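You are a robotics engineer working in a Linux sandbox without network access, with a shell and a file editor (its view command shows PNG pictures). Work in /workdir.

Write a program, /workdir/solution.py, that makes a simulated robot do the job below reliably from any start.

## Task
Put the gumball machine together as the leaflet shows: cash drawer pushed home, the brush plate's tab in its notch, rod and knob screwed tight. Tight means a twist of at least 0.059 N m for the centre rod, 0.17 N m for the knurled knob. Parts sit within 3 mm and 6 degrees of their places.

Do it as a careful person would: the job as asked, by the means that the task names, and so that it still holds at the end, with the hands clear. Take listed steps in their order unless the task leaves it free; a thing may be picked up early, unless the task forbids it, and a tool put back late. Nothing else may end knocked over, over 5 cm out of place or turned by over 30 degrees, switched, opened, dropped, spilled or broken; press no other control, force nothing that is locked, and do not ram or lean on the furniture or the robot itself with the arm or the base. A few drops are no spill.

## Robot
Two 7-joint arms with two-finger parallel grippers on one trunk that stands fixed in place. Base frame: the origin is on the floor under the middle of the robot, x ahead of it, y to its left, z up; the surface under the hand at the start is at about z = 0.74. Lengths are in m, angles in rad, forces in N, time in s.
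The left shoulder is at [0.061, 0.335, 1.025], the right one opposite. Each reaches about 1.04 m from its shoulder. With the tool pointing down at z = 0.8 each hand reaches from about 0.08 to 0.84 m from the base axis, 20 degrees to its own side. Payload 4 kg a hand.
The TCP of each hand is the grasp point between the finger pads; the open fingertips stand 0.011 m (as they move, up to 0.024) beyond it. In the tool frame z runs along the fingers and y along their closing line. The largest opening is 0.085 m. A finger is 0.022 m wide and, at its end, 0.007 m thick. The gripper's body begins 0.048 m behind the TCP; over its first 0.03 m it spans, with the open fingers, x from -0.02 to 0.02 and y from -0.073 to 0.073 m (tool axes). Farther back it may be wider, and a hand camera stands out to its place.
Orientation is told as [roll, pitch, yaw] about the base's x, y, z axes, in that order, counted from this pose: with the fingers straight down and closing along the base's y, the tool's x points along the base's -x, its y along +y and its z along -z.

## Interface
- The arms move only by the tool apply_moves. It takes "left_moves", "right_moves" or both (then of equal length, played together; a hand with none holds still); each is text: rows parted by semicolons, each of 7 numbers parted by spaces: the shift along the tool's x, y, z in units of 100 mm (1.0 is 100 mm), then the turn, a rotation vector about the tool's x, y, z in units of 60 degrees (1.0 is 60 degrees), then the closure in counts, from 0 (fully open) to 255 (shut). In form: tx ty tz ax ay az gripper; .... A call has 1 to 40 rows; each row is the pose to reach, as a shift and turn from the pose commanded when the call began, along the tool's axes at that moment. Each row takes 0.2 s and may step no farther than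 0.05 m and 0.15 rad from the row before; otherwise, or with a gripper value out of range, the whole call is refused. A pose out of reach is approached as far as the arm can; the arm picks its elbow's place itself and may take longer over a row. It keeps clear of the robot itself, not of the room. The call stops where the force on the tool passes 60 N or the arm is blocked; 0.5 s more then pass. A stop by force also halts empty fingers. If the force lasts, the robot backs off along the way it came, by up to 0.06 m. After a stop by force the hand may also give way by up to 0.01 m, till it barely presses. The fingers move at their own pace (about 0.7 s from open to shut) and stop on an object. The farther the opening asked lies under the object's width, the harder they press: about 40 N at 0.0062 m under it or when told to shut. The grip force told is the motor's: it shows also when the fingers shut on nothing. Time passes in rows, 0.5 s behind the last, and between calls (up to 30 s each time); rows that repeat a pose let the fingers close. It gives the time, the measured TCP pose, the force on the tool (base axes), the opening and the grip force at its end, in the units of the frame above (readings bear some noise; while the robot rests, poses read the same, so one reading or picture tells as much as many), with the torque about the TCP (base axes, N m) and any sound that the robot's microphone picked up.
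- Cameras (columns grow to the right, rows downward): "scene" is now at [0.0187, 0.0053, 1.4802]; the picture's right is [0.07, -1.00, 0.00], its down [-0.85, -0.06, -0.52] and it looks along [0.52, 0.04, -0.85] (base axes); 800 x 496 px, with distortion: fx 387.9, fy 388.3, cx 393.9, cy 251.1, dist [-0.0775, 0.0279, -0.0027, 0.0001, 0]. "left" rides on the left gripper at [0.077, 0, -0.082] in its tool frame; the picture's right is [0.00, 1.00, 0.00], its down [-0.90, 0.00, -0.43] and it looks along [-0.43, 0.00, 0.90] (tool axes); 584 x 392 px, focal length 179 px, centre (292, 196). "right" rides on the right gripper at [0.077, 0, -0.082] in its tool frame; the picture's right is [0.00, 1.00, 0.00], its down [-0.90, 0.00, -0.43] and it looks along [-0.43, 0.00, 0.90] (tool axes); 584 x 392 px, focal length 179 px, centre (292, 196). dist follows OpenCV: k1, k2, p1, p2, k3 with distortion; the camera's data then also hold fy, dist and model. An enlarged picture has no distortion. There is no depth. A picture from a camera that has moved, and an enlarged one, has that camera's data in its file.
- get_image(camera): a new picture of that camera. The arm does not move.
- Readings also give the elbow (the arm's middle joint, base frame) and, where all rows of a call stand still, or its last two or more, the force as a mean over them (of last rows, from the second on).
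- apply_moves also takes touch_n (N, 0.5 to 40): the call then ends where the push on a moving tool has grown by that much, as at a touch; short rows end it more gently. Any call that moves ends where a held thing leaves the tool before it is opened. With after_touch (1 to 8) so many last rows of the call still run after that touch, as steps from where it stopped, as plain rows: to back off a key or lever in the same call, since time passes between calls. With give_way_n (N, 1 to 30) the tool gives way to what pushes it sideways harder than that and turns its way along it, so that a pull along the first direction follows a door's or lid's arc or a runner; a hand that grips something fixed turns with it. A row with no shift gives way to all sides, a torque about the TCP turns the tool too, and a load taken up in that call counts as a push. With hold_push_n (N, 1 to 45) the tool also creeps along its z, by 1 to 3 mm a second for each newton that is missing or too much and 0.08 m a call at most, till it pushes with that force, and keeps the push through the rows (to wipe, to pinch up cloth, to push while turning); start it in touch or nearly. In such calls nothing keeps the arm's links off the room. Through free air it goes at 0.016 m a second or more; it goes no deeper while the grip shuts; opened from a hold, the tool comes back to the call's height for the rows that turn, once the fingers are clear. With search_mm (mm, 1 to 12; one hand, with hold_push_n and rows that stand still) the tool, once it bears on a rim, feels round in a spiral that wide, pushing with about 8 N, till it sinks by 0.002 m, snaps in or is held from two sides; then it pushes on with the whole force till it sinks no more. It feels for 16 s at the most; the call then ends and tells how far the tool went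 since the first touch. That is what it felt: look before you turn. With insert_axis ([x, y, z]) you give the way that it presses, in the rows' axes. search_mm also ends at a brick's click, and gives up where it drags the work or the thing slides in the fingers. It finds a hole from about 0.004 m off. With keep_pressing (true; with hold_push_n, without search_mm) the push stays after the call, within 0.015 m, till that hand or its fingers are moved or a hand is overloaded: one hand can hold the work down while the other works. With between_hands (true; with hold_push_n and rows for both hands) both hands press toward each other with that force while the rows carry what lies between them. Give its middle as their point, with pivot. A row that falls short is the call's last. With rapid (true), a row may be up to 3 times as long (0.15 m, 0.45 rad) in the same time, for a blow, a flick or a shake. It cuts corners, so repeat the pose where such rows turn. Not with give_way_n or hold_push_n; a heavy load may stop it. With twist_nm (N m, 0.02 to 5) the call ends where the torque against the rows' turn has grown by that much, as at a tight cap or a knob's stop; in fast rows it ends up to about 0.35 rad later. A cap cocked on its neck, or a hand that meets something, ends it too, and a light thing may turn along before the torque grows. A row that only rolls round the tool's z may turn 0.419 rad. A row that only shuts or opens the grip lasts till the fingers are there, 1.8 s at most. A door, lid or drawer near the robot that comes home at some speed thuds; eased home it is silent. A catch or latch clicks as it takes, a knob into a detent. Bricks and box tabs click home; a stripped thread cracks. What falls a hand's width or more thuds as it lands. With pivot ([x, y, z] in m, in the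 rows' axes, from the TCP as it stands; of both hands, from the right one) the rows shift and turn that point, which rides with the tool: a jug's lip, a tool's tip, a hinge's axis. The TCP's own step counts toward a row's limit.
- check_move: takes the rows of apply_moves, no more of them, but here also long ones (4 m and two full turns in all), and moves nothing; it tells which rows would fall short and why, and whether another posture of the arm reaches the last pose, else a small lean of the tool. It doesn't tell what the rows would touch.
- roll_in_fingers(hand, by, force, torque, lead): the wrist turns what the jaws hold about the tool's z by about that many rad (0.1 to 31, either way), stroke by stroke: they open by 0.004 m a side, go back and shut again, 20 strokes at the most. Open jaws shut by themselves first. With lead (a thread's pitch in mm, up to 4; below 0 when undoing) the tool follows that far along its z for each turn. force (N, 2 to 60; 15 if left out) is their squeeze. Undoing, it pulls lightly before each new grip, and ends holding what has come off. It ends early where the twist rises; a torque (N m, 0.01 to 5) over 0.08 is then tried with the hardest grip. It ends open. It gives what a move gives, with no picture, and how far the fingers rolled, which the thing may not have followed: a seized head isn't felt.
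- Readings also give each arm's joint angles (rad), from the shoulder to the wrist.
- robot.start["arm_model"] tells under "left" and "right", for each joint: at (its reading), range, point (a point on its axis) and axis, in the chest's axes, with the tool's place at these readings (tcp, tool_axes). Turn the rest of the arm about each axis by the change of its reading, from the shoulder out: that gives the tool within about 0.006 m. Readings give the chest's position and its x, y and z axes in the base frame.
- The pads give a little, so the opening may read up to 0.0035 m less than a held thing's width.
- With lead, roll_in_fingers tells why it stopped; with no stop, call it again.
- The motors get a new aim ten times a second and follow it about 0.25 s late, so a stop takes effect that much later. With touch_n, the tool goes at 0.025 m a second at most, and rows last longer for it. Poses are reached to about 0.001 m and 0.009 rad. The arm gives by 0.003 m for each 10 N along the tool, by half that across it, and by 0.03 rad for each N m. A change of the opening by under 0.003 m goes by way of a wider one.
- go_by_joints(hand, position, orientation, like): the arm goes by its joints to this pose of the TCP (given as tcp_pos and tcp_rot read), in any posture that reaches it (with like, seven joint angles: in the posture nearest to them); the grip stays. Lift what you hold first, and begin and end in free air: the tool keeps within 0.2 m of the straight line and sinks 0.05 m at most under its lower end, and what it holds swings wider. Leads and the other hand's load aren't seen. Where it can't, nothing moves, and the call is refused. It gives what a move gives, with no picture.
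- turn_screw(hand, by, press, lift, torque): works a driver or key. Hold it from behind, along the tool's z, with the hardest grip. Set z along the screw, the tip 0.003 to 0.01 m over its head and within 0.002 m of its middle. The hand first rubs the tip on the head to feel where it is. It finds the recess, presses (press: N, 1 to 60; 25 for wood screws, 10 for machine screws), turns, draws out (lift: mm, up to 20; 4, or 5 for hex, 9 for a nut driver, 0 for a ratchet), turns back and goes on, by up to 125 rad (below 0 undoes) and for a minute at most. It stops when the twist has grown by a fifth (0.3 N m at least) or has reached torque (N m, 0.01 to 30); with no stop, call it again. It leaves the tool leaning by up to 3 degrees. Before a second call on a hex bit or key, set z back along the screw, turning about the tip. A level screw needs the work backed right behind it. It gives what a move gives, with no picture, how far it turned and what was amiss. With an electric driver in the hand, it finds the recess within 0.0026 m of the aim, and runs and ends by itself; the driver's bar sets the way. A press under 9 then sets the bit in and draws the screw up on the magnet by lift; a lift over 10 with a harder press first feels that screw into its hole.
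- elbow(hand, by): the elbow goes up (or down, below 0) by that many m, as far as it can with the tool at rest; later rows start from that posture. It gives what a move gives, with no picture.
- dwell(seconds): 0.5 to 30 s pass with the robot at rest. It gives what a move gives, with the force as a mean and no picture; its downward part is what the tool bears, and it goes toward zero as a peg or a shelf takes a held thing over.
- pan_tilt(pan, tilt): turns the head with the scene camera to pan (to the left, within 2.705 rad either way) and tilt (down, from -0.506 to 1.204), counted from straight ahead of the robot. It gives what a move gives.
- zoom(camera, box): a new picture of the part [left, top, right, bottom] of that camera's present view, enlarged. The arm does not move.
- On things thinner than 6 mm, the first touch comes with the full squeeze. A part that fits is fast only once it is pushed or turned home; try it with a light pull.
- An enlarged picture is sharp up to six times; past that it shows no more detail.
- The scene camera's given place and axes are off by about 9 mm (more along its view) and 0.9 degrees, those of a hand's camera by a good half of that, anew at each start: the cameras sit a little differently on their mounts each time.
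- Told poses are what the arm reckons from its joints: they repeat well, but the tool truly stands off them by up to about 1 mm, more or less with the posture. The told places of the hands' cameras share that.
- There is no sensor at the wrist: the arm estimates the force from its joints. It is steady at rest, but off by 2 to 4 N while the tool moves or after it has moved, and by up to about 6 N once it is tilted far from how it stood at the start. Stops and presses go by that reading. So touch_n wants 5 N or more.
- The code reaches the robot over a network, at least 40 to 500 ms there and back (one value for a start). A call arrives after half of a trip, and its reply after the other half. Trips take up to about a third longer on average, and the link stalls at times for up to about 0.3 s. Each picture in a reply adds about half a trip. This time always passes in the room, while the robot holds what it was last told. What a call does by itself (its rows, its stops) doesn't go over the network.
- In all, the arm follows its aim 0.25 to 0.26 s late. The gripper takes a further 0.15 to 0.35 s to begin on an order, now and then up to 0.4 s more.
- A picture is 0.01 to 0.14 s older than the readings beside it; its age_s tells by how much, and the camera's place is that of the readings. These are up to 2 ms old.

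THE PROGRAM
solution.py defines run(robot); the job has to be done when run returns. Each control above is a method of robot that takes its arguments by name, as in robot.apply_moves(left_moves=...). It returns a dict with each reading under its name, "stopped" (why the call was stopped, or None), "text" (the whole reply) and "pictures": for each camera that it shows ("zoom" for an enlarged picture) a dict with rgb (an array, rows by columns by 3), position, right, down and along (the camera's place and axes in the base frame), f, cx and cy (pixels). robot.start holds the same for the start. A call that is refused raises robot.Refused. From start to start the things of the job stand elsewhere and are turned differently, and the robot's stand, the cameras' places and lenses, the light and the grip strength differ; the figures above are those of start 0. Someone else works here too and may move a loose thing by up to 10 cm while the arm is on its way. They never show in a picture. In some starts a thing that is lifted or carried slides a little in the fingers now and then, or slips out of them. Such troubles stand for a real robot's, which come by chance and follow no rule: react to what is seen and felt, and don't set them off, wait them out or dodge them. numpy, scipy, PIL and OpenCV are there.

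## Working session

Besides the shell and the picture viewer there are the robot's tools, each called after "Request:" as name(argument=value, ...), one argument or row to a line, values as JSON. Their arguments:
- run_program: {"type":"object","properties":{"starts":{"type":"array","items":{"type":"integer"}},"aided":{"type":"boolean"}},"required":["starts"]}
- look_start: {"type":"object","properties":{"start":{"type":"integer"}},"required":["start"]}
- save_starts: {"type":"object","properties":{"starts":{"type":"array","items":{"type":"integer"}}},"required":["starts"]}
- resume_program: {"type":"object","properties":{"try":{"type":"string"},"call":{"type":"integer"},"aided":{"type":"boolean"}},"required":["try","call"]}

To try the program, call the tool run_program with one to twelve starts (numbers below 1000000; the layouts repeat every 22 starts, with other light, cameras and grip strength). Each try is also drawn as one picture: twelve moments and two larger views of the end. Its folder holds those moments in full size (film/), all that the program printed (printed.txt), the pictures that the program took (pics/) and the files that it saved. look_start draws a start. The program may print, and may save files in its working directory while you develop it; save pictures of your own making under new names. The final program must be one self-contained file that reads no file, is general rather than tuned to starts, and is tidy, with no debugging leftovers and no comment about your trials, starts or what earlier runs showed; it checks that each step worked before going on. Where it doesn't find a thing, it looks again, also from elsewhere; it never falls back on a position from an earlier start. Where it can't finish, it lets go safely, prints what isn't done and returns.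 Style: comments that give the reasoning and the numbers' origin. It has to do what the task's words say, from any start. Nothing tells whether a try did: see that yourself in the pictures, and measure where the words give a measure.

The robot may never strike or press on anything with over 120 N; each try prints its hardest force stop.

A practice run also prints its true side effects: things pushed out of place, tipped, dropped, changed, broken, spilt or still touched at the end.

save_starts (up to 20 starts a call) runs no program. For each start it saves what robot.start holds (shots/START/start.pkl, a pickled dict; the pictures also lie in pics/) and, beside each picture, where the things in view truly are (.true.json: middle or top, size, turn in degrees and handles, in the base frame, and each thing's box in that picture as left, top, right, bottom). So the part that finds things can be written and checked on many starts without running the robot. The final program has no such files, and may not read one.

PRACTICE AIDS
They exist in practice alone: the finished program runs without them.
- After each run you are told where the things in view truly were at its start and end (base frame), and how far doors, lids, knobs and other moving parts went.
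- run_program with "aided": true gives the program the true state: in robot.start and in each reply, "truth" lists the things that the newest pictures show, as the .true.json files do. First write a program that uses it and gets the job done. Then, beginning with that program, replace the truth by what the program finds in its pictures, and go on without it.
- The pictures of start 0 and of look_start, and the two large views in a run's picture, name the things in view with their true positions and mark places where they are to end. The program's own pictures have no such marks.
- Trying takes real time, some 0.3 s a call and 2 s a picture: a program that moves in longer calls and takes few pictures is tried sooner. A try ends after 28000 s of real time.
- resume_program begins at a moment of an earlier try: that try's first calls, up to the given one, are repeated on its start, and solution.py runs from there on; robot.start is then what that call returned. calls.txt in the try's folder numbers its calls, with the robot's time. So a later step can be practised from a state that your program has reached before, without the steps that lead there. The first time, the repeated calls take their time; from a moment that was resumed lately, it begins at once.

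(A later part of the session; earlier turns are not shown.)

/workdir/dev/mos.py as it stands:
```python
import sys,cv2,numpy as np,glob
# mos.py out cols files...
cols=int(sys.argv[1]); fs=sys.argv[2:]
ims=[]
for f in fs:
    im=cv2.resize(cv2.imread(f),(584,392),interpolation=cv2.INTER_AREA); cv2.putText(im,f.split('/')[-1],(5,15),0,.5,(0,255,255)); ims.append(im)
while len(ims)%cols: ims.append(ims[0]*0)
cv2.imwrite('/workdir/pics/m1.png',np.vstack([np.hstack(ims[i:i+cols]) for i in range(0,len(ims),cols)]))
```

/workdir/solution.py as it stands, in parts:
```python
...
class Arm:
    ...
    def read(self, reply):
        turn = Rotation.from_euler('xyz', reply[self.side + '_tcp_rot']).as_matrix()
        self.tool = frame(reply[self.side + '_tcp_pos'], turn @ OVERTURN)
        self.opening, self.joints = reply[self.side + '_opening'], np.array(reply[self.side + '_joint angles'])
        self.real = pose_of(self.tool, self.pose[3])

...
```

```bash
cd /workdir; python3 -c "import ast;ast.parse(open('solution.py').read());import solution;print('ok')"; ls runs | tail -15; nproc; uptime
```

```text
ok
050_start19
051_start14
051_start15
052_start19
053_start15
053_start31
053_start44
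053_start47
053_start48
053_start54
054_start14
055_start14
056_start14
057_start19
057_start33
2
 07:41:31 up 19:12,  0 users,  load average: 0.17, 0.15, 0.09
```

Request:
run_program(
  starts=[102,107],
)

```text
start 102: the program ran to its end; ended at 1034 s after 315 calls; force stops 0; side effects: none; picture: runs/058_start102/film.png
truly, at the start (base frame, m): gumball machine body middle [0.565, 0.228, 0.797], turned -136.0 degrees; cash drawer middle [0.77, 0.172, 0.752], turned 179.0 degrees; dispensing wheel middle [0.788, 0.417, 0.753], turned -79.0 degrees; brush plate middle [0.73, 0.274, 0.747], turned 122.0 degrees; machine globe middle [0.655, 0.439, 0.796], turned -104.0 degrees; top ring middle [0.547, 0.003, 0.746], turned 5.0 degrees; machine lid middle [0.561, -0.224, 0.753], turned -152.0 degrees; centre rod middle [0.79, 0.062, 0.819], turned -64.0 degrees; knurled knob middle [0.724, -0.189, 0.749], turned 46.0 degrees; peg block middle [0.79, 0.062, 0.753], turned -64.0 degrees; gumball refill carton middle [0.93, -0.215, 0.89], turned -91.0 degrees
truly, at the end (base frame, m): gumball machine body middle [0.524, 0.152, 0.797], turned -138.0 degrees; cash drawer middle [0.509, 0.132, 0.764], turned -138.0 degrees; dispensing wheel middle [0.528, 0.148, 0.831], turned -55.0 degrees; brush plate middle [0.526, 0.149, 0.836], turned -138.0 degrees; machine globe middle [0.527, 0.148, 0.89], turned -137.0 degrees; top ring middle [0.527, 0.148, 0.944], turned 15.0 degrees; machine lid middle [0.528, 0.147, 0.958], turned -126.0 degrees; centre rod middle [0.528, 0.148, 0.912], turned -51.0 degrees; knurled knob middle [0.528, 0.148, 0.98], turned -11.0 degrees; gumball refill carton middle [0.93, -0.215, 0.89], turned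 -91.0 degrees
Trying again: the body is no longer where it was.
The gumball machine is put together.

start 107: the program ran to its end; ended at 1239 s after 353 calls; force stops 0; side effects: none; picture: runs/058_start107/film.png
truly, at the start (base frame, m): gumball machine body middle [0.528, 0.145, 0.797], turned -3.0 degrees; cash drawer middle [0.572, -0.104, 0.752], turned -58.0 degrees; dispensing wheel middle [0.671, 0.145, 0.753], turned -59.0 degrees; brush plate middle [0.562, 0.307, 0.747], turned -68.0 degrees; machine globe middle [0.73, 0.377, 0.796], turned -113.0 degrees; top ring middle [0.821, 0.093, 0.746], turned 125.0 degrees; machine lid middle [0.713, -0.315, 0.753], turned -37.0 degrees; centre rod middle [0.697, -0.05, 0.819], turned -99.0 degrees; knurled knob middle [0.749, -0.143, 0.749], turned 41.0 degrees; peg block middle [0.697, -0.05, 0.753], turned -99.0 degrees
truly, at the end (base frame, m): gumball machine body middle [0.528, 0.145, 0.797], turned -3.0 degrees; cash drawer middle [0.553, 0.15, 0.764], turned -3.0 degrees; dispensing wheel middle [0.529, 0.151, 0.831], turned -63.0 degrees; brush plate middle [0.528, 0.148, 0.836], turned -3.0 degrees; machine globe middle [0.528, 0.151, 0.89], turned -138.0 degrees; top ring middle [0.528, 0.151, 0.944], turned 68.0 degrees; machine lid middle [0.528, 0.152, 0.958], turned 6.0 degrees; centre rod middle [0.529, 0.151, 0.912], turned -105.0 degrees; knurled knob middle [0.529, 0.151, 0.98], turned -63.0 degrees; gumball refill carton middle [0.93, -0.315, 0.89], turned -91.0 degrees; toffee carton middle [0.93, 0.425, 0.89], turned -93.0 degrees
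Trying again: the plate is no longer where it was.
The gumball machine is put together.
```

View /workdir/runs/058_start107/film.png

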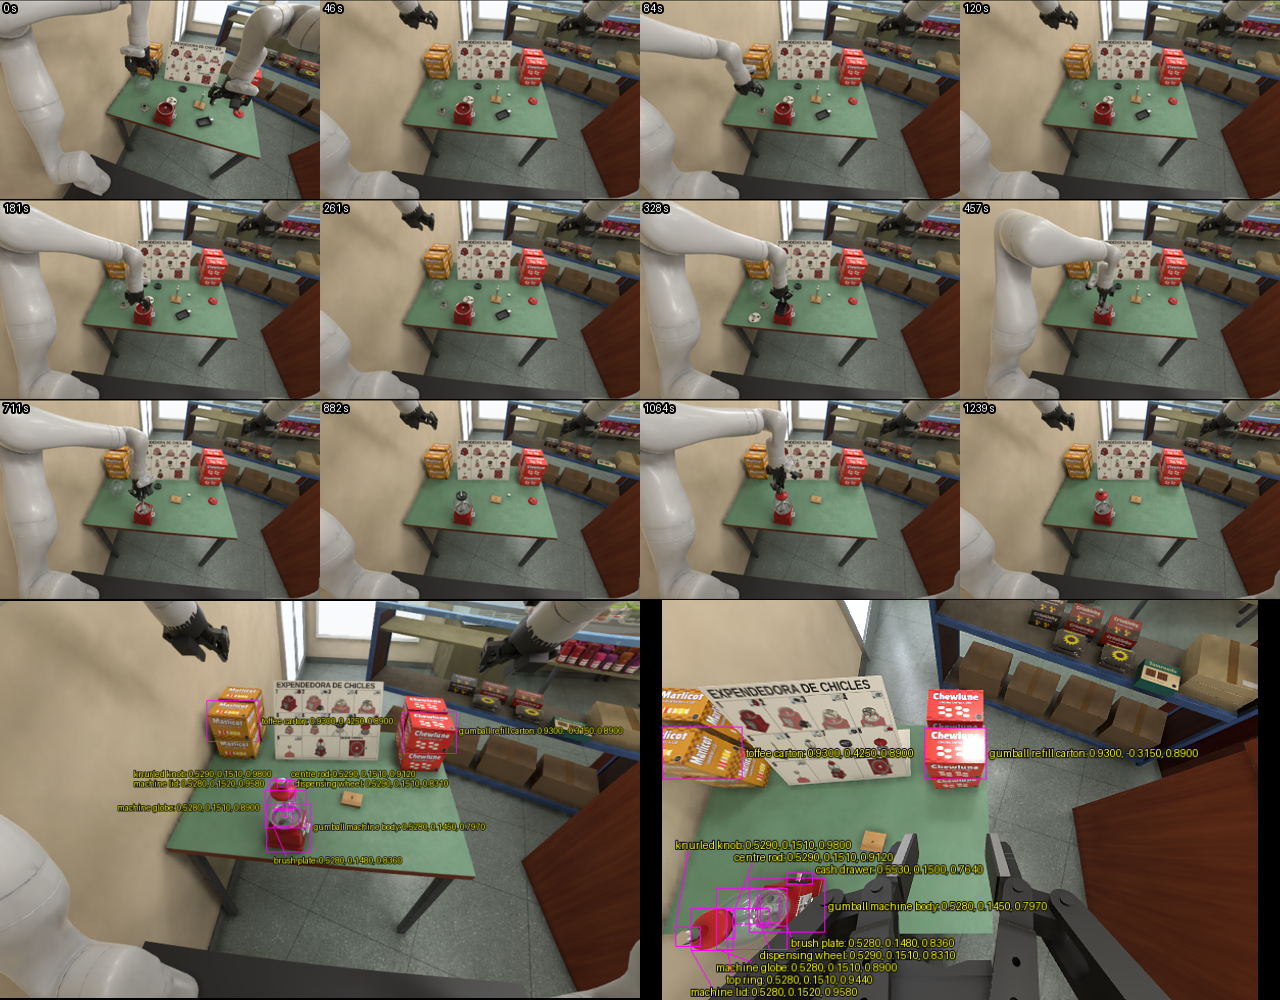

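```bash
cd /workdir; ls runs/058_start102; grep -n "roll_in" runs/058_start102/calls.txt | cut -c1-260; echo; grep -n "roll_in" runs/058_start107/calls.txt | cut -c1-260
```

```text
calls.txt
film
film.png
pics
printed.txt
solution.py
192:192 479.8 s roll_in_fingers
194:194 541.2 s roll_in_fingers
196:196 595.5 s roll_in_fingers
198:198 608.8 s roll_in_fingers
304:304 872.3 s roll_in_fingers
306:306 934.4 s roll_in_fingers
308:308 1010.6 s roll_in_fingers
310:310 1025.0 s roll_in_fingers

211:211 596.0 s roll_in_fingers
213:213 657.6 s roll_in_fingers
215:215 711.3 s roll_in_fingers
217:217 725.5 s roll_in_fingers
340:340 1064.2 s roll_in_fingers
342:342 1127.8 s roll_in_fingers
344:344 1185.4 s roll_in_fingers
346:346 1214.3 s roll_in_fingers
348:348 1228.9 s roll_in_fingers
```

Request:
run_program(
  starts=[200,203,206,209],
)

```text
start 200: the program ran to its end; ended at 1124 s after 354 calls; force stops 0; side effects: none; picture: runs/059_start200/film.png
truly, at the start (base frame, m): gumball machine body middle [0.607, 0.068, 0.797], turned -21.0 degrees; cash drawer middle [0.533, -0.076, 0.752], turned -20.0 degrees; dispensing wheel middle [0.51, 0.217, 0.753], turned -105.0 degrees; brush plate middle [0.596, 0.425, 0.747], turned 30.0 degrees; machine globe middle [0.691, 0.24, 0.796], turned -79.0 degrees; top ring middle [0.558, -0.301, 0.746], turned -35.0 degrees; machine lid middle [0.766, 0.039, 0.753], turned -136.0 degrees; centre rod middle [0.724, -0.158, 0.819], turned -125.0 degrees; knurled knob middle [0.644, -0.219, 0.749], turned -62.0 degrees; peg block middle [0.724, -0.158, 0.753], turned -125.0 degrees
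truly, at the end (base frame, m): gumball machine body middle [0.528, 0.051, 0.797], turned -20.0 degrees; cash drawer middle [0.553, 0.048, 0.764], turned -20.0 degrees; dispensing wheel middle [0.531, 0.057, 0.831], turned -121.0 degrees; brush plate middle [0.53, 0.054, 0.836], turned -20.0 degrees; machine globe middle [0.531, 0.056, 0.89], turned -101.0 degrees; top ring middle [0.531, 0.057, 0.944], turned -12.0 degrees; machine lid middle [0.531, 0.057, 0.958], turned -136.0 degrees; centre rod middle [0.531, 0.056, 0.912], turned -51.0 degrees; knurled knob middle [0.531, 0.056, 0.98], turned -127.0 degrees; gumball refill carton middle [0.88, -0.315, 0.89], turned -91.0 degrees; toffee carton middle [0.88, 0.425, 0.89], turned -93.0 degrees
Trying again: the fingers shut to 0 mm at the ring.
The gumball machine is put together.

start 203: the program ran to its end; ended at 1814 s after 544 calls; force stops 0; side effects: none; picture: runs/059_start203/film.png
truly, at the start (base frame, m): gumball machine body middle [0.57, 0.021, 0.797], turned -62.0 degrees; cash drawer middle [0.554, -0.286, 0.752], turned 130.0 degrees; dispensing wheel middle [0.727, 0.125, 0.753], turned 123.0 degrees; brush plate middle [0.548, 0.173, 0.747], turned 167.0 degrees; machine globe middle [0.685, 0.253, 0.796], turned -88.0 degrees; top ring middle [0.817, -0.007, 0.746], turned -91.0 degrees; machine lid middle [0.75, -0.261, 0.753], turned -95.0 degrees; centre rod middle [0.705, -0.081, 0.819], turned -85.0 degrees; knurled knob middle [0.556, -0.163, 0.749], turned 171.0 degrees; peg block middle [0.705, -0.081, 0.753], turned -85.0 degrees
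truly, at the end (base frame, m): gumball machine body middle [0.52, -0.004, 0.797], turned -59.0 degrees; cash drawer middle [0.537, -0.022, 0.764], turned -59.0 degrees; dispensing wheel middle [0.526, -0.002, 0.831], turned 127.0 degrees; brush plate middle [0.523, -0.004, 0.836], turned -61.0 degrees; machine globe middle [0.732, 0.493, 0.793], turned -18.0 degrees; top ring middle [0.817, -0.007, 0.746], turned -91.0 degrees; machine lid middle [0.75, -0.261, 0.753], turned -95.0 degrees; centre rod middle [0.525, -0.001, 0.912], turned -54.0 degrees; knurled knob middle [0.556, -0.163, 0.749], turned 171.0 degrees; gumball refill carton middle [0.93, -0.315, 0.89], turned -91.0 degrees; toffee carton middle [0.93, 0.425, 0.89], turned -93.0 degrees
Trying again: the rod does not go down.
Trying again: the globe has slipped out of the fingers.
Trying again: the globe is not to be found.
Trying again: the left arm was stopped: stopped in row 12 (left hand): the arm was blocked (upper arm on something outside); the commanded pose is now the measured one.
Giving up: the globe is nowhere on the table. Not done: globe, ring, lid, knob.

start 206: the program ran to its end; ended at 1012 s after 310 calls; force stops 0; side effects: none; picture: runs/059_start206/film.png
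truly, at the start (base frame, m): gumball machine body middle [0.693, 0.282, 0.797], turned 167.0 degrees; cash drawer middle [0.647, -0.041, 0.752], turned 2.0 degrees; dispensing wheel middle [0.538, 0.194, 0.753], turned -18.0 degrees; brush plate middle [0.549, 0.39, 0.747], turned 161.0 degrees; machine globe middle [0.672, 0.505, 0.796], turned -2.0 degrees; top ring middle [0.72, 0.152, 0.746], turned 66.0 degrees; machine lid middle [0.585, -0.202, 0.753], turned 85.0 degrees; centre rod middle [0.661, 0.047, 0.819], turned -103.0 degrees; knurled knob middle [0.51, 0.07, 0.749], turned -94.0 degrees; peg block middle [0.661, 0.047, 0.753], turned -103.0 degrees
truly, at the end (base frame, m): gumball machine body middle [0.693, 0.282, 0.797], turned 167.0 degrees; cash drawer middle [0.669, 0.282, 0.764], turned 167.0 degrees; dispensing wheel middle [0.692, 0.277, 0.831], turned -7.0 degrees; brush plate middle [0.693, 0.28, 0.836], turned 167.0 degrees; machine globe middle [0.692, 0.277, 0.89], turned -23.0 degrees; top ring middle [0.692, 0.277, 0.944], turned 110.0 degrees; machine lid middle [0.692, 0.277, 0.958], turned 125.0 degrees; centre rod middle [0.692, 0.276, 0.912], turned -94.0 degrees; knurled knob middle [0.692, 0.276, 0.98], turned -155.0 degrees; gumball refill carton middle [0.93, -0.215, 0.89], turned -91.0 degrees
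Trying again: the fingers shut to 0 mm at the plate.
The gumball machine is put together.

start 209: the program ran to its end; ended at 1088 s after 304 calls; force stops 0; side effects: none; picture: runs/059_start209/film.png
truly, at the start (base frame, m): gumball machine body middle [0.542, -0.026, 0.797], turned -60.0 degrees; cash drawer middle [0.453, -0.32, 0.752], turned -49.0 degrees; dispensing wheel middle [0.738, 0.061, 0.753], turned 34.0 degrees; brush plate middle [0.588, 0.174, 0.747], turned 143.0 degrees; machine globe middle [0.612, 0.398, 0.796], turned 68.0 degrees; top ring middle [0.446, -0.18, 0.746], turned 168.0 degrees; machine lid middle [0.626, -0.313, 0.753], turned -159.0 degrees; centre rod middle [0.688, -0.123, 0.819], turned -82.0 degrees; knurled knob middle [0.705, -0.053, 0.749], turned -176.0 degrees; peg block middle [0.688, -0.123, 0.753], turned -82.0 degrees
truly, at the end (base frame, m): gumball machine body middle [0.503, -0.023, 0.797], turned -60.0 degrees; cash drawer middle [0.521, -0.041, 0.764], turned -60.0 degrees; dispensing wheel middle [0.509, -0.02, 0.831], turned 52.0 degrees; brush plate middle [0.506, -0.022, 0.836], turned -60.0 degrees; machine globe middle [0.508, -0.02, 0.89], turned 22.0 degrees; top ring middle [0.509, -0.02, 0.944], turned -177.0 degrees; machine lid middle [0.509, -0.02, 0.958], turned -124.0 degrees; centre rod middle [0.509, -0.02, 0.912], turned -56.0 degrees; knurled knob middle [0.509, -0.02, 0.98], turned 40.0 degrees; gumball refill carton middle [0.88, -0.315, 0.89], turned -91.0 degrees; toffee carton middle [0.88, 0.425, 0.89], turned -93.0 degrees
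The gumball machine is put together.
```

View /workdir/runs/059_start203/film.png

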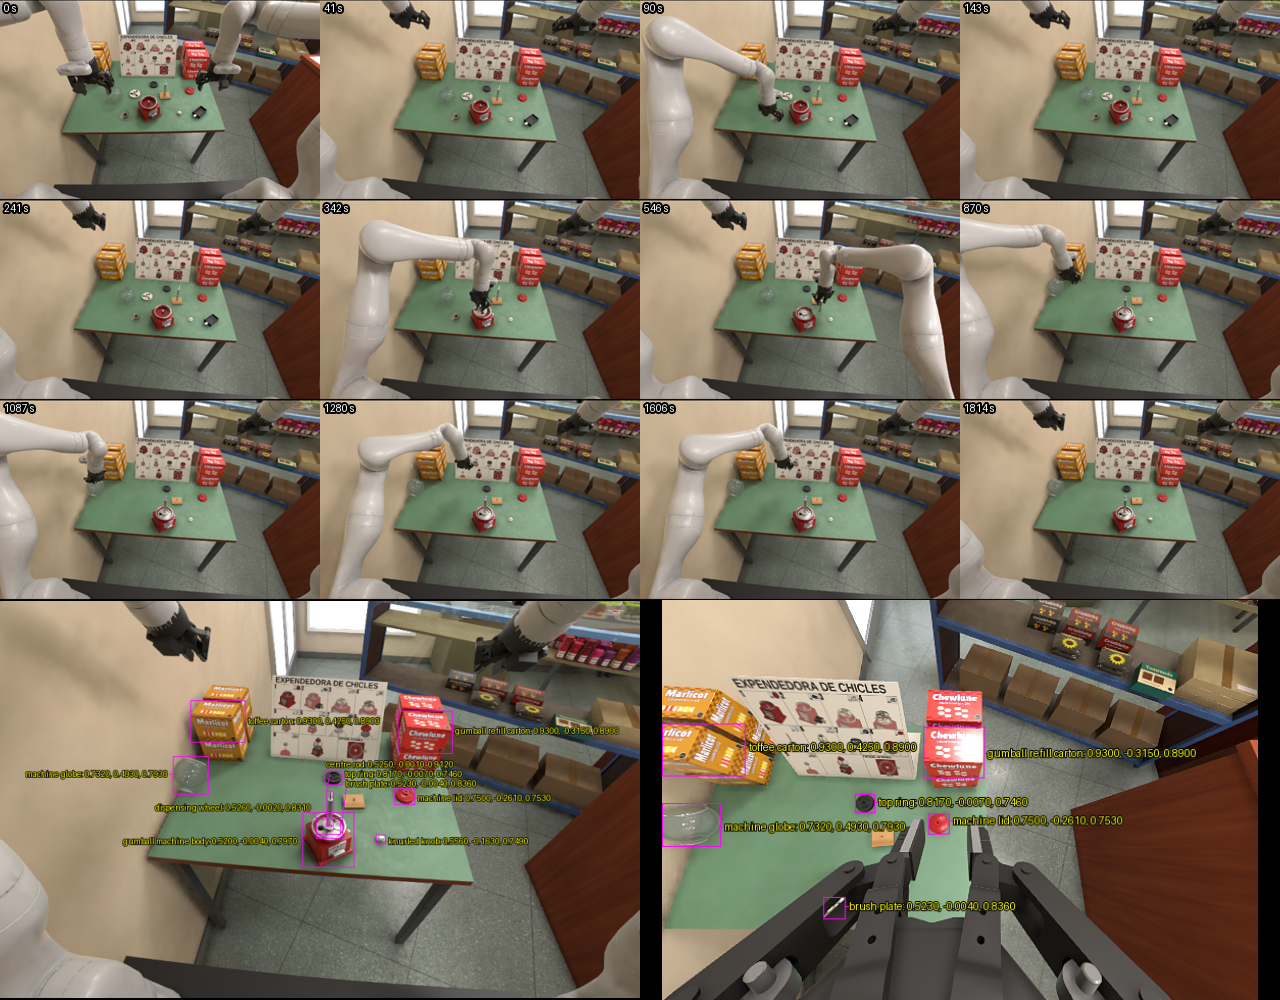

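```bash
cd /workdir; cat runs/059_start203/printed.txt; awk 'NR>=215' runs/059_start203/calls.txt | cut -c1-60 | paste - - - - | head -100; ls runs/059_start203/pics | wc -l; cat dev/byc.py
```

```text
Trying again: the rod does not go down.
Trying again: the globe has slipped out of the fingers.
Trying again: the globe is not to be found.
Trying again: the left arm was stopped: stopped in row 12 (left hand): the arm was blocked (upper arm on something outside); the commanded pose is now the measured one.
Giving up: the globe is nowhere on the table. Not done: globe, ring, lid, knob.
215 513.5 s apply_moves	216 515.5 s apply_moves	217 520.0 s apply_moves	218 521.2 s dwell
219 521.4 s zoom	220 523.5 s apply_moves	221 526.0 s apply_moves	222 527.3 s apply_moves
223 529.1 s apply_moves	224 533.7 s apply_moves	225 533.9 s zoom	226 535.3 s apply_moves
227 539.8 s apply_moves	228 541.0 s dwell	229 541.2 s zoom	230 542.6 s apply_moves
231 545.9 s apply_moves	232 547.2 s apply_moves	233 548.5 s apply_moves	234 552.3 s apply_moves
235 553.5 s dwell	236 553.8 s zoom	237 555.9 s dwell	238 556.1 s zoom
239 557.4 s apply_moves	240 559.2 s apply_moves	241 561.2 s apply_moves	242 622.9 s roll_in_fingers
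243 624.0 s apply_moves	244 684.6 s roll_in_fingers	245 685.5 s apply_moves	246 738.2 s roll_in_fingers
247 739.3 s apply_moves	248 752.0 s roll_in_fingers	249 753.1 s apply_moves	250 757.2 s apply_moves
251 758.4 s dwell	252 758.6 s zoom	253 763.4 s apply_moves	254 763.6 s zoom
255 765.5 s apply_moves	256 769.2 s apply_moves	257 770.4 s dwell	258 770.6 s zoom
259 771.9 s apply_moves	260 775.2 s apply_moves	261 777.4 s apply_moves	262 778.7 s apply_moves
263 783.4 s apply_moves	264 785.2 s dwell	265 786.5 s apply_moves	266 789.4 s apply_moves
267 789.6 s zoom	268 810.8 s apply_moves	269 812.0 s dwell	270 812.2 s zoom
271 818.9 s apply_moves	272 820.1 s dwell	273 820.4 s zoom	274 824.9 s apply_moves
275 826.1 s dwell	276 826.3 s zoom	277 834.5 s apply_moves	278 835.7 s dwell
279 835.9 s zoom	280 840.4 s apply_moves	281 841.6 s dwell	282 841.8 s zoom
283 850.4 s apply_moves	284 851.6 s dwell	285 851.9 s zoom	286 860.1 s apply_moves
287 861.3 s dwell	288 861.5 s zoom	289 870.2 s apply_moves	290 871.4 s dwell
291 871.6 s zoom	292 883.9 s apply_moves	293 885.2 s dwell	294 885.4 s zoom
295 891.9 s apply_moves	296 893.1 s dwell	297 893.3 s zoom	298 904.0 s apply_moves
299 905.2 s dwell	300 905.4 s zoom	301 917.6 s apply_moves	302 922.2 s apply_moves
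303 923.4 s dwell	304 923.6 s zoom	305 927.9 s apply_moves	306 929.1 s dwell
307 929.3 s zoom	308 936.4 s apply_moves	309 940.1 s apply_moves	310 941.3 s dwell
311 941.5 s zoom	312 947.1 s apply_moves	313 948.4 s dwell	314 948.6 s zoom
315 957.8 s apply_moves	316 959.0 s dwell	317 959.2 s zoom	318 966.5 s apply_moves
319 970.8 s apply_moves	320 972.0 s dwell	321 972.2 s zoom	322 980.0 s apply_moves
323 981.2 s dwell	324 981.4 s zoom	325 985.4 s apply_moves	326 986.6 s dwell
327 986.9 s zoom	328 996.1 s apply_moves	329 997.3 s dwell	330 997.5 s zoom
331 1010.1 s apply_moves	332 1014.0 s apply_moves	333 1015.2 s dwell	334 1015.4 s zoom
335 1027.2 s apply_moves	336 1028.5 s dwell	337 1028.7 s zoom	338 1037.2 s apply_moves
339 1038.4 s dwell	340 1038.6 s zoom	341 1050.8 s apply_moves	342 1054.5 s apply_moves
343 1055.7 s dwell	344 1055.9 s zoom	345 1062.8 s apply_moves	346 1066.9 s apply_moves
347 1068.1 s dwell	348 1068.3 s zoom	349 1079.2 s apply_moves	350 1080.4 s dwell
351 1080.7 s zoom	352 1086.7 s apply_moves	353 1087.9 s dwell	354 1088.1 s zoom
355 1094.0 s apply_moves	356 1095.2 s dwell	357 1095.4 s zoom	358 1102.2 s apply_moves
359 1106.2 s apply_moves	360 1107.4 s dwell	361 1107.6 s zoom	362 1118.3 s apply_moves
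363 1119.6 s dwell	364 1119.8 s zoom	365 1126.9 s apply_moves	366 1128.1 s dwell
367 1128.3 s zoom	368 1135.3 s apply_moves	369 1136.5 s dwell	370 1136.8 s zoom
371 1145.4 s apply_moves	372 1145.6 s zoom	373 1174.7 s apply_moves	374 1175.9 s dwell
375 1176.1 s zoom	376 1180.9 s apply_moves	377 1182.1 s dwell	378 1182.3 s zoom
379 1190.0 s apply_moves	380 1191.2 s dwell	381 1191.4 s zoom	382 1196.5 s apply_moves
383 1197.8 s dwell	384 1198.0 s zoom	385 1207.2 s apply_moves	386 1208.4 s dwell
387 1208.6 s zoom	388 1214.0 s apply_moves	389 1215.2 s dwell	390 1215.4 s zoom
391 1223.2 s apply_moves	392 1224.4 s dwell	393 1224.7 s zoom	394 1231.3 s apply_moves
395 1232.5 s dwell	396 1232.7 s zoom	397 1241.9 s apply_moves	398 1243.1 s dwell
399 1243.3 s zoom	400 1257.0 s apply_moves	401 1258.2 s dwell	402 1258.5 s zoom
403 1265.6 s apply_moves	404 1266.8 s dwell	405 1267.1 s zoom	406 1279.9 s apply_moves
407 1281.1 s dwell	408 1281.3 s zoom	409 1296.1 s apply_moves	410 1300.8 s apply_moves
411 1302.0 s dwell	412 1302.2 s zoom	413 1307.4 s apply_moves	414 1308.6 s dwell
415 1308.8 s zoom	416 1316.8 s apply_moves	417 1320.4 s apply_moves	418 1321.6 s dwell
419 1321.8 s zoom	420 1327.5 s apply_moves	421 1328.7 s dwell	422 1328.9 s zoom
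423 1348.1 s apply_moves	424 1349.3 s dwell	425 1349.5 s zoom	426 1357.9 s apply_moves
427 1363.0 s apply_moves	428 1364.2 s dwell	429 1364.4 s zoom	430 1373.8 s apply_moves
431 1375.0 s dwell	432 1375.2 s zoom	433 1380.5 s apply_moves	434 1381.7 s dwell
435 1381.9 s zoom	436 1391.4 s apply_moves	437 1392.6 s dwell	438 1392.8 s zoom
439 1406.3 s apply_moves	440 1410.2 s apply_moves	441 1411.4 s dwell	442 1411.7 s zoom
443 1424.3 s apply_moves	444 1425.5 s dwell	445 1425.7 s zoom	446 1434.7 s apply_moves
447 1435.9 s dwell	448 1436.1 s zoom	449 1448.8 s apply_moves	450 1452.5 s apply_moves
451 1453.7 s dwell	452 1453.9 s zoom	453 1460.9 s apply_moves	454 1465.0 s apply_moves
455 1466.3 s dwell	456 1466.5 s zoom	457 1480.1 s apply_moves	458 1481.2 s apply_moves
459 1483.2 s apply_moves	460 1486.4 s apply_moves	461 1486.6 s zoom	462 1515.9 s apply_moves
463 1517.1 s dwell	464 1517.4 s zoom	465 1526.8 s apply_moves	466 1528.1 s dwell
467 1528.3 s zoom	468 1535.1 s apply_moves	469 1536.3 s dwell	470 1536.6 s zoom
471 1547.8 s apply_moves	472 1553.9 s apply_moves	473 1555.1 s dwell	474 1555.3 s zoom
475 1565.0 s apply_moves	476 1568.8 s apply_moves	477 1570.0 s dwell	478 1570.2 s zoom
479 1583.5 s apply_moves	480 1584.8 s dwell	481 1585.0 s zoom	482 1591.8 s apply_moves
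483 1593.1 s dwell	484 1593.3 s zoom	485 1605.6 s apply_moves	486 1606.9 s dwell
487 1607.1 s zoom	488 1621.8 s apply_moves	489 1626.1 s apply_moves	490 1627.3 s dwell
491 1627.6 s zoom	492 1633.0 s apply_moves	493 1634.2 s dwell	494 1634.4 s zoom
495 1639.9 s apply_moves	496 1641.1 s dwell	497 1641.3 s zoom	498 1649.7 s apply_moves
499 1653.6 s apply_moves	500 1654.8 s dwell	501 1655.0 s zoom	502 1669.0 s apply_moves
503 1673.3 s apply_moves	504 1674.5 s dwell	505 1674.7 s zoom	506 1684.3 s apply_moves
507 1685.5 s dwell	508 1685.7 s zoom	509 1691.9 s apply_moves	510 1693.1 s dwell
511 1693.3 s zoom	512 1701.3 s apply_moves	513 1702.6 s dwell	514 1702.8 s zoom
515 1716.8 s apply_moves	516 1720.8 s apply_moves	517 1722.0 s dwell	518 1722.2 s zoom
519 1734.9 s apply_moves	520 1736.1 s dwell	521 1736.4 s zoom	522 1747.7 s apply_moves
523 1751.5 s apply_moves	524 1752.7 s dwell	525 1752.9 s zoom	526 1759.2 s apply_moves
527 1763.4 s apply_moves	528 1764.6 s dwell	529 1764.8 s zoom	530 1774.0 s apply_moves
531 1775.2 s dwell	532 1775.4 s zoom	533 1782.0 s apply_moves	534 1785.9 s apply_moves
535 1787.1 s dwell	536 1787.3 s zoom	537 1795.3 s apply_moves	538 1796.6 s dwell
539 1796.8 s zoom	540 1801.5 s apply_moves	541 1802.8 s dwell	542 1803.0 s zoom
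543 1809.6 s go_by_joints	544 1813.5 s apply_moves		
296
import sys,glob,os
# byc.py RUN COLS call...
d='/workdir/runs/'+sys.argv[1]
calls=[int(l.split()[0]) for l in open(d+'/calls.txt') if l.split()[-1]=='zoom']
fs=sorted(glob.glob(d+'/pics/*_zoom.png'),key=lambda f:int(f.split('/')[-1].split('_')[0]))
print(len(calls),len(fs)); m=dict(zip(calls,fs))
os.system('python3 /workdir/dev/mos.py %s %s'%(sys.argv[2],' '.join(m[int(n)] for n in sys.argv[3:])))
```

```bash
cd /workdir; wc -l src/*; grep -n "^def \|^class \|    def " src/s[4-8]* | cut -c1-150
```

```text
   107 src/s1_base.py
   203 src/s2_shapes.py
   226 src/s3_view.py
   167 src/s4_find.py
   261 src/s5_arm.py
   472 src/s6_plan.py
   337 src/s7_scout.py
   466 src/s8_job.py
  2239 total
src/s4_find.py:9:def lookup(chart, points):
src/s4_find.py:16:def disc(radius):
src/s4_find.py:21:def largest(mask):
src/s4_find.py:27:def depth_in(mask):
src/s4_find.py:33:class Table:
src/s4_find.py:42:    def __init__(self, view, parts):
src/s4_find.py:68:def steps(span, step):
src/s4_find.py:72:def settle_on(view, shape, pose, span, turn=0.1):
src/s4_find.py:87:def at_any_height(view, shape, pose, span):
src/s4_find.py:94:def loosened(view, shape, pose):
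src/s4_find.py:112:def locate(view, shape, guess, span, refine=settle_on):
src/s4_find.py:127:def turned_to_fit(view, shape, pose):
src/s4_find.py:135:def front_of(view, body):
src/s4_find.py:148:def candidates(view, name, table, rest):
src/s5_arm.py:13:def tool_frame(pose):
src/s5_arm.py:18:def pose_of(tool, heading):
src/s5_arm.py:26:def shifted(pose, shift):
src/s5_arm.py:30:def backed(pose, distance):
src/s5_arm.py:35:def look_pose(point, heading, tilt, height):
src/s5_arm.py:43:def between(a, b, step, turn):
src/s5_arm.py:49:def closure_for(opening):
src/s5_arm.py:54:def fingertip(opening):
src/s5_arm.py:59:def finger_solids(opening):
src/s5_arm.py:69:def hand_lumps(opening):
src/s5_arm.py:80:class Arm:
src/s5_arm.py:83:    def __init__(self, robot, side):
src/s5_arm.py:99:    def read(self, reply):
src/s5_arm.py:105:    def follow(self):
src/s5_arm.py:109:    def take_over(self, reply):
src/s5_arm.py:117:    def reckon(self):
src/s5_arm.py:130:    def parked(self):
src/s5_arm.py:133:    def untwist(self):
src/s5_arm.py:142:    def azimuth(self, point):
src/s5_arm.py:145:    def pose_for(self, part, held):
src/s5_arm.py:149:    def wrist(self, pose):
src/s5_arm.py:157:    def reaches(self, pose):
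src/s5_arm.py:169:    def in_reach(self, pose):
src/s5_arm.py:175:    def play(self, poses, **options):
src/s5_arm.py:204:    def move(self, *goals, speed=0.15, touch=0):
src/s5_arm.py:214:    def leave(self):
src/s5_arm.py:219:    def press(self, poses, force, **options):
src/s5_arm.py:224:    def set_fingers(self, opening):
src/s5_arm.py:228:    def release(self, opening):
src/s5_arm.py:232:    def roll(self, angle, squeeze, twist):
src/s5_arm.py:240:    def view(self, points):
src/s5_arm.py:251:    def shadow(self, view, tool):
src/s5_arm.py:255:    def would_see(self, pose, shape, place):
src/s6_plan.py:40:def seat_of(name, body, height=None, out=DRAWER_HOME, yaw=0.0):
src/s6_plan.py:45:def landing_of(name, body, yaw=0.0):
src/s6_plan.py:50:def on_thread(view, name, pose, axis):
src/s6_plan.py:59:def standoff(tilt):
src/s6_plan.py:65:def grip_pose(name, part, heading, tilt, beside=np.inf):
src/s6_plan.py:78:def grip_poses(name, part, azimuth, lean):
src/s6_plan.py:96:def righted(part, grip):
src/s6_plan.py:105:def rise_of(name, part):
src/s6_plan.py:110:def part_lumps(name, pose):
src/s6_plan.py:121:def placed(pose, lumps):
src/s6_plan.py:125:def along(poses, lumps):
src/s6_plan.py:130:def laden(name, held):
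src/s6_plan.py:134:def gaps(lumps, things):
src/s6_plan.py:147:def without(things, *names):
src/s6_plan.py:151:def around(things, name, pose):
src/s6_plan.py:157:def cheapest(plans):
src/s6_plan.py:161:def ranked(plans):
src/s6_plan.py:166:def distinct(plans, by_heading):
src/s6_plan.py:174:def best_of(plans):
src/s6_plan.py:178:class Planner:
src/s6_plan.py:181:    def __init__(self, arms, table):
src/s6_plan.py:184:    def room(self, lumps):
src/s6_plan.py:187:    def price(self, arm, poses, lumps, things):
src/s6_plan.py:202:    def lookouts(self, point, things, arms=None):
src/s6_plan.py:214:    def sighting(self, arm, hovers, base, things):
src/s6_plan.py:228:    def screwing(self, name, things):
src/s6_plan.py:238:    def grips(self, name, part, things, lean=np.inf):
src/s6_plan.py:251:    def mounting(self, arm, name, held, things):
src/s6_plan.py:276:    def direct(self, name, part, things):
src/s6_plan.py:285:    def nominal(self, arm, name, part, tilt):
src/s6_plan.py:289:    def mounters(self, name, body):
src/s6_plan.py:295:    def spots(self, radius, things):
src/s6_plan.py:301:    def placings(self, arm, name, held, spot, things, axes):
src/s6_plan.py:313:    def refuge(self, arm, things, taken):
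src/s6_plan.py:326:    def aside(self, name, things, lanes, site):
src/s6_plan.py:362:    def pushing(self, things):
src/s6_plan.py:376:    def drawer_lane(self, fixed):
src/s6_plan.py:391:    def site(self, things):
src/s6_plan.py:433:    def route(self, arm, goal, lumps, things, least):
src/s6_plan.py:436:        def polar(pose):
src/s6_plan.py:440:        def plain(pose):
src/s6_plan.py:443:        def raised(pose, height):
src/s7_scout.py:16:def surroundings(shape, pose, margin):
src/s7_scout.py:21:class Scout:
src/s7_scout.py:24:    def __init__(self, robot):
src/s7_scout.py:40:    def go(self, arm, goal):
src/s7_scout.py:48:    def travel(self, arm, goal):
src/s7_scout.py:56:    def park(self):
src/s7_scout.py:65:    def look_at(self, point, arms=None):
src/s7_scout.py:73:    def pegged(self):
src/s7_scout.py:81:    def over_machine(self, name, pose):
src/s7_scout.py:86:    def note(self, name, pose):
src/s7_scout.py:95:    def doubt(self, name, dropped=None):
src/s7_scout.py:111:    def scene_view(self):
src/s7_scout.py:125:    def chart(self, view):
src/s7_scout.py:130:    def ruled_out(self, name, pose):
src/s7_scout.py:135:    def guesses(self, view, name, least):
src/s7_scout.py:143:    def sightings(self, view, name):
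src/s7_scout.py:155:    def survey(self):
src/s7_scout.py:182:    def inspect(self, name, guess):
src/s7_scout.py:201:    def measure(self, name, guess):
src/s7_scout.py:221:    def propped(self, view, name, pose):
src/s7_scout.py:232:    def measure_fallen(self, name, guess):
src/s7_scout.py:253:    def hunt(self, name):
src/s7_scout.py:274:    def calibrate(self, arm):
src/s7_scout.py:277:        def poses_for(name):
src/s7_scout.py:285:        def merit(name):
src/s7_scout.py:299:        def misses(x):
src/s7_scout.py:319:    def calibrate_scene(self):
src/s7_scout.py:330:        def misses(x):
src/s8_job.py:19:class Job(Scout):
src/s8_job.py:22:    def __init__(self, robot):
src/s8_job.py:31:    def grasp(self, name, plan):
src/s8_job.py:61:    def pick(self, name, plan):
src/s8_job.py:79:    def look_in_hand(self, arm):
src/s8_job.py:106:    def lower(self, arm, goal, run_up=np.inf, beyond=0.002):
src/s8_job.py:113:    def let_go(self, arm):
src/s8_job.py:120:    def set_down(self, arm, goal, height=RAISE):
src/s8_job.py:134:    def put_back(self, arm):
src/s8_job.py:150:    def set_aside(self, name, lanes, site):
src/s8_job.py:162:    def shift_body(self, site):
src/s8_job.py:190:    def prepare(self):
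src/s8_job.py:203:    def sight(self, arm, name, *hovers):
src/s8_job.py:221:    def pass_ledge(self, arm, seat):
src/s8_job.py:231:    def put_on(self, name, plan):
src/s8_job.py:256:    def coaxial(arm):
src/s8_job.py:262:    def sits_right(self, arm, name):
src/s8_job.py:273:    def check(self, arm, name):
src/s8_job.py:279:    def screw(self, arm, name):
src/s8_job.py:306:    def regrip(self, name):
src/s8_job.py:314:    def put_drawer_in(self, arm):
src/s8_job.py:338:    def drawer_gap(self, arm):
src/s8_job.py:354:    def push_drawer_home(self):
src/s8_job.py:379:    def mount(self, name):
src/s8_job.py:406:    def step(self):
src/s8_job.py:419:    def free_hands(self):
src/s8_job.py:431:    def work(self):
src/s8_job.py:449:    def retire(self):
src/s8_job.py:459:def run(robot):
```

```bash
cd /workdir; python3 dev/byc.py 059_start203 4 254 258 267 270 273 276 288 291 354 357 372 461; cat src/s8_job.py | sed -n 1,160p
```

```text
144 144


# ---------------------------------------------------------------- the job

BASE = dict(ring='rod', lid='rod', knob='lid')      # what a part is lined up with, if not the body
RUN_UP = dict(rod=0.012, globe=0.014, ring=0.018)   # these come down far before they can touch
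# Two parts can catch on a ledge: the plate with its tab beside the notch, where it has a degree of
# play, and the ring with its hub on the rod's hexagon, where it has 1.2 mm. For each, the ledge's
# height over the seat, and the x, y and turns that lead off it.
LEDGES = dict(plate=(0.0047, [(0, 0, turn) for turn in (0, 0.05, -0.05, 0.05, -0.05, 0)]),
              ring=(0.0035, [(0, 0, 0), *(0.0008 * unit(np.arange(12) * np.pi / 3)), (0, 0, 0)]))
# The twists to screw to: well over the 0.059 and 0.17 N m asked, since the arm only estimates them.
TWIST = dict(rod=0.12, knob=0.25)
TOUCH = 6           # N; the estimated force wanders by 2 to 4
DEEP = 0.0015       # a part that stops within this of its seat is home: half of the 3 mm allowed
SETBACKS = 14       # so many failed steps are made up for


class Job(Scout):
    """Handles the parts."""

    def __init__(self, robot):
        super().__init__(robot)
        self.done = []          # the parts that are checked to be home
        self.site = None        # the body's frame, once that and the drawer's way are fit for work
        # A picture with nothing to fit in it makes the numerics fail; that too calls for a new look.
        self.failures = (Setback, robot.Refused, ValueError, cv2.error)

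    # ------------------------------------------------------------ picking up and setting down

    def grasp(self, name, plan):
        """Closes the fingers on a thing, after a last look at it."""
        arm, shape, grip, known = plan.arm, SHAPES[name], GRIPS[name], self.things[name]
        arm.set_fingers(grip.opening)
        self.go(arm, backed(plan.grip, BACK))
        view = arm.view(surroundings(shape, known, 0.012))
        view.focus(known, self.things)
        part = settle_on(view, shape, known, 0.009, np.pi / 6 if name == 'rod' else 0.2)
        if name in self.fallen:
            part = self.propped(view, name, part)
        if view.match(shape, part)[0] < (LIKELY if lying(part) else SURE):
            raise Setback(f'the {name} is no longer where it was', name)
        if name == 'plate':     # nearly round, it matches fairly well at any turn
            other = turned_to_fit(view, shape, part)
            if abs(wrap(yaw_of(other) - yaw_of(part))) > 0.05 and view.best(shape, (part, other)) is other:
                self.note(name, other)
                raise Setback('the plate has been turned')
        if name in self.mounted:
            part = on_thread(view, name, part, self.things['body'])
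        self.note(name, part)
        pose = pose_of(part @ np.linalg.inv(known) @ tool_frame(plan.grip), plan.grip[3])
        arm.move(backed(pose, BACK - 0.01), speed=0.05)
        arm.exit = [backed(pose, BACK)]
        if arm.move(pose, speed=0.025, touch=TOUCH + 2):
            raise Setback(f'the fingers met something at the {name}', name, part)
        arm.set_fingers(0)
        if abs(arm.opening - grip.width) > 0.0035:
            raise Setback(f'the fingers shut to {arm.opening / MM:.0f} mm at the {name}', name, part)
        arm.load, arm.held = name, np.linalg.inv(arm.tool) @ part

    def pick(self, name, plan):
        """Grasps a part and lifts it clear. One that has fallen may be wedged, and is lifted by touch."""
        arm = plan.arm
        self.grasp(name, plan)
        part = self.things[name]
        rise = rise_of(name, part)
        if self.over_machine(name, part):
            rise = max(rise, TABLE + HOVER[name] - part[2, 3])
        if arm.move(shifted(arm.pose, rise * UP), speed=0.08, touch=2 * TOUCH * (name in self.fallen)):
            self.let_go(arm)
            if name in THREAD and self.over_machine(name, part):
                self.mounted.append(name)
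                self.fallen.discard(name)
                raise Setback(f'the {name} is held by its thread')
            raise Setback(f'the {name} is stuck', name, part)
        arm.exit = []
        self.fallen.discard(name)

    def look_in_hand(self, arm):
        """Measures how the part sits in the fingers. As a rule it has only been pushed to their
        middle. If it has slid, that was along the pads or about their closing line."""
        name, shape, grip = arm.load, SHAPES[arm.load], GRIPS[arm.load]
        slack = shape.height - grip.low     # it can sink by this before it is lost
        view = arm.view(np.vstack([surroundings(shape, arm.tool @ arm.held, 0.008) - z * UP for z in (0, slack / 2)]))
        if name == 'rod':       # its flats sink into the pads; what lies between, no finger hides
            shape, view.hidden = shape.strip(arm.held[1, :3], 4.5), np.zeros_like(view.hidden)
        across, point = arm.tool[:3, 1], np.array(grip.point)
        part = before = moved(arm.tool @ arm.held, np.r_[-put(arm.held, point)[1] * across, 0, 0, 0])
        if view.match(shape, before)[1] > 0.15:     # from over the drawer's box, the fingers hide more
            # The plate keeps the turn seen at the grasp: with its tab hidden, only circles show.
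            level = np.r_[SLIDE, TURN[:name in ('drawer', 'rod')]]
            steady = view.fit(shape, before, level)
            swung = [turned(before, put(before, point), angle * across)
                     for angle in steps(0.5, min(0.05, 0.002 / shape.height))]
            shifts = np.array([x * np.cross(across, UP) - z * UP
                               for x, z in product(steps(0.012, 0.001), np.arange(-0.002, slack, 0.002))])
            starts = [steady, *(view.search(shape, some, shifts, 0.001) for some in np.array_split(swung, 21))]
            fits = [view.fit(shape, start, np.r_[level, LIFT, [np.r_[0, 0, 0, across]]]) for start in starts]
            # Nothing slides upward, but for the few mm that a picture leaves open.
            slid = view.best(shape, [steady, *(fit for fit in fits if put(fit - before, point)[2] < 0.003)])
            part = slid if view.evidence(shape, slid) > 1.1 * view.evidence(shape, steady) + 6 else steady
            if view.match(shape, part)[0] < FAINT:
                raise Setback(f'the {name} does not show in the fingers')
        arm.held = np.linalg.inv(arm.tool) @ part

    def lower(self, arm, goal, run_up=np.inf, beyond=0.002):
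        """Lowers the held part to this frame by touch. Returns how far it stays above it."""
        end = arm.pose_for(goal, arm.held)
        if arm.pose[2] - end[2] < run_up + MM or not arm.move(shifted(end, run_up * UP), touch=TOUCH + 2):
            arm.move(shifted(end, -beyond * UP), speed=0.012, touch=TOUCH)
        return (arm.tool @ arm.held)[2, 3] - goal[2, 3]

    def let_go(self, arm):
        """Opens the fingers and draws them back."""
        name = arm.load
        arm.release(GRIPS[name].opening)
        arm.exit = [backed(arm.pose, BACK)]
        arm.leave()

    def set_down(self, arm, goal, height=RAISE):
        """Sets the held part down from this height. Returns whether the place was free."""
        name = arm.load
        self.go(arm, arm.in_reach(shifted(arm.pose_for(goal, arm.held), height * UP)))
        with suppress(Setback):     # it is set down by touch all the same
            self.look_in_hand(arm)
        arm.exit = [arm.pose]
        if self.lower(arm, goal, 0.018) > 0.008:
            arm.leave()
            return False
        self.note(name, goal)
        self.let_go(arm)
        return True

    def put_back(self, arm):
        """Sets the held part down after a setback. If the machine may stand elsewhere now, the
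        part comes down from above its height."""
        top = max(self.things[name][2, 3] + SHAPES[name].height for name in ('body', *self.mounted))
        height, taken = top - TABLE + 0.02 if 'body' in self.doubted else RAISE, []
        for _ in range(3):
            plan = self.planner.refuge(arm, self.things, taken)
            if not plan:
                break
            if 'body' in self.doubted:
                arm.move(arm.in_reach(np.r_[arm.pose[:2], max(plan.grip[2] + height, arm.pose[2]), arm.pose[3:]]))
            if self.set_down(arm, plan.goal, height):
                return
            taken.append(plan.goal[:3, 3])
        raise Setback(f'there is no free place for the {arm.load}')

    def set_aside(self, name, lanes, site):
        """Takes a part to a better place, and turns it toward upright if it has tipped over."""
        tipped = lean_of(self.things[name]) > TIPPED
        plan = self.planner.aside(name, self.things, lanes, site)
        if not plan:
            raise Setback(f'no hand can take the {name} to a free place', name)
        self.pick(name, plan)
        if not self.set_down(plan.arm, plan.goal):
            raise Setback(f'something is in the way of the {name}')
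        if tipped:      # it may have swung in the fingers, and tipped again
            self.doubt(name, plan.goal)
```

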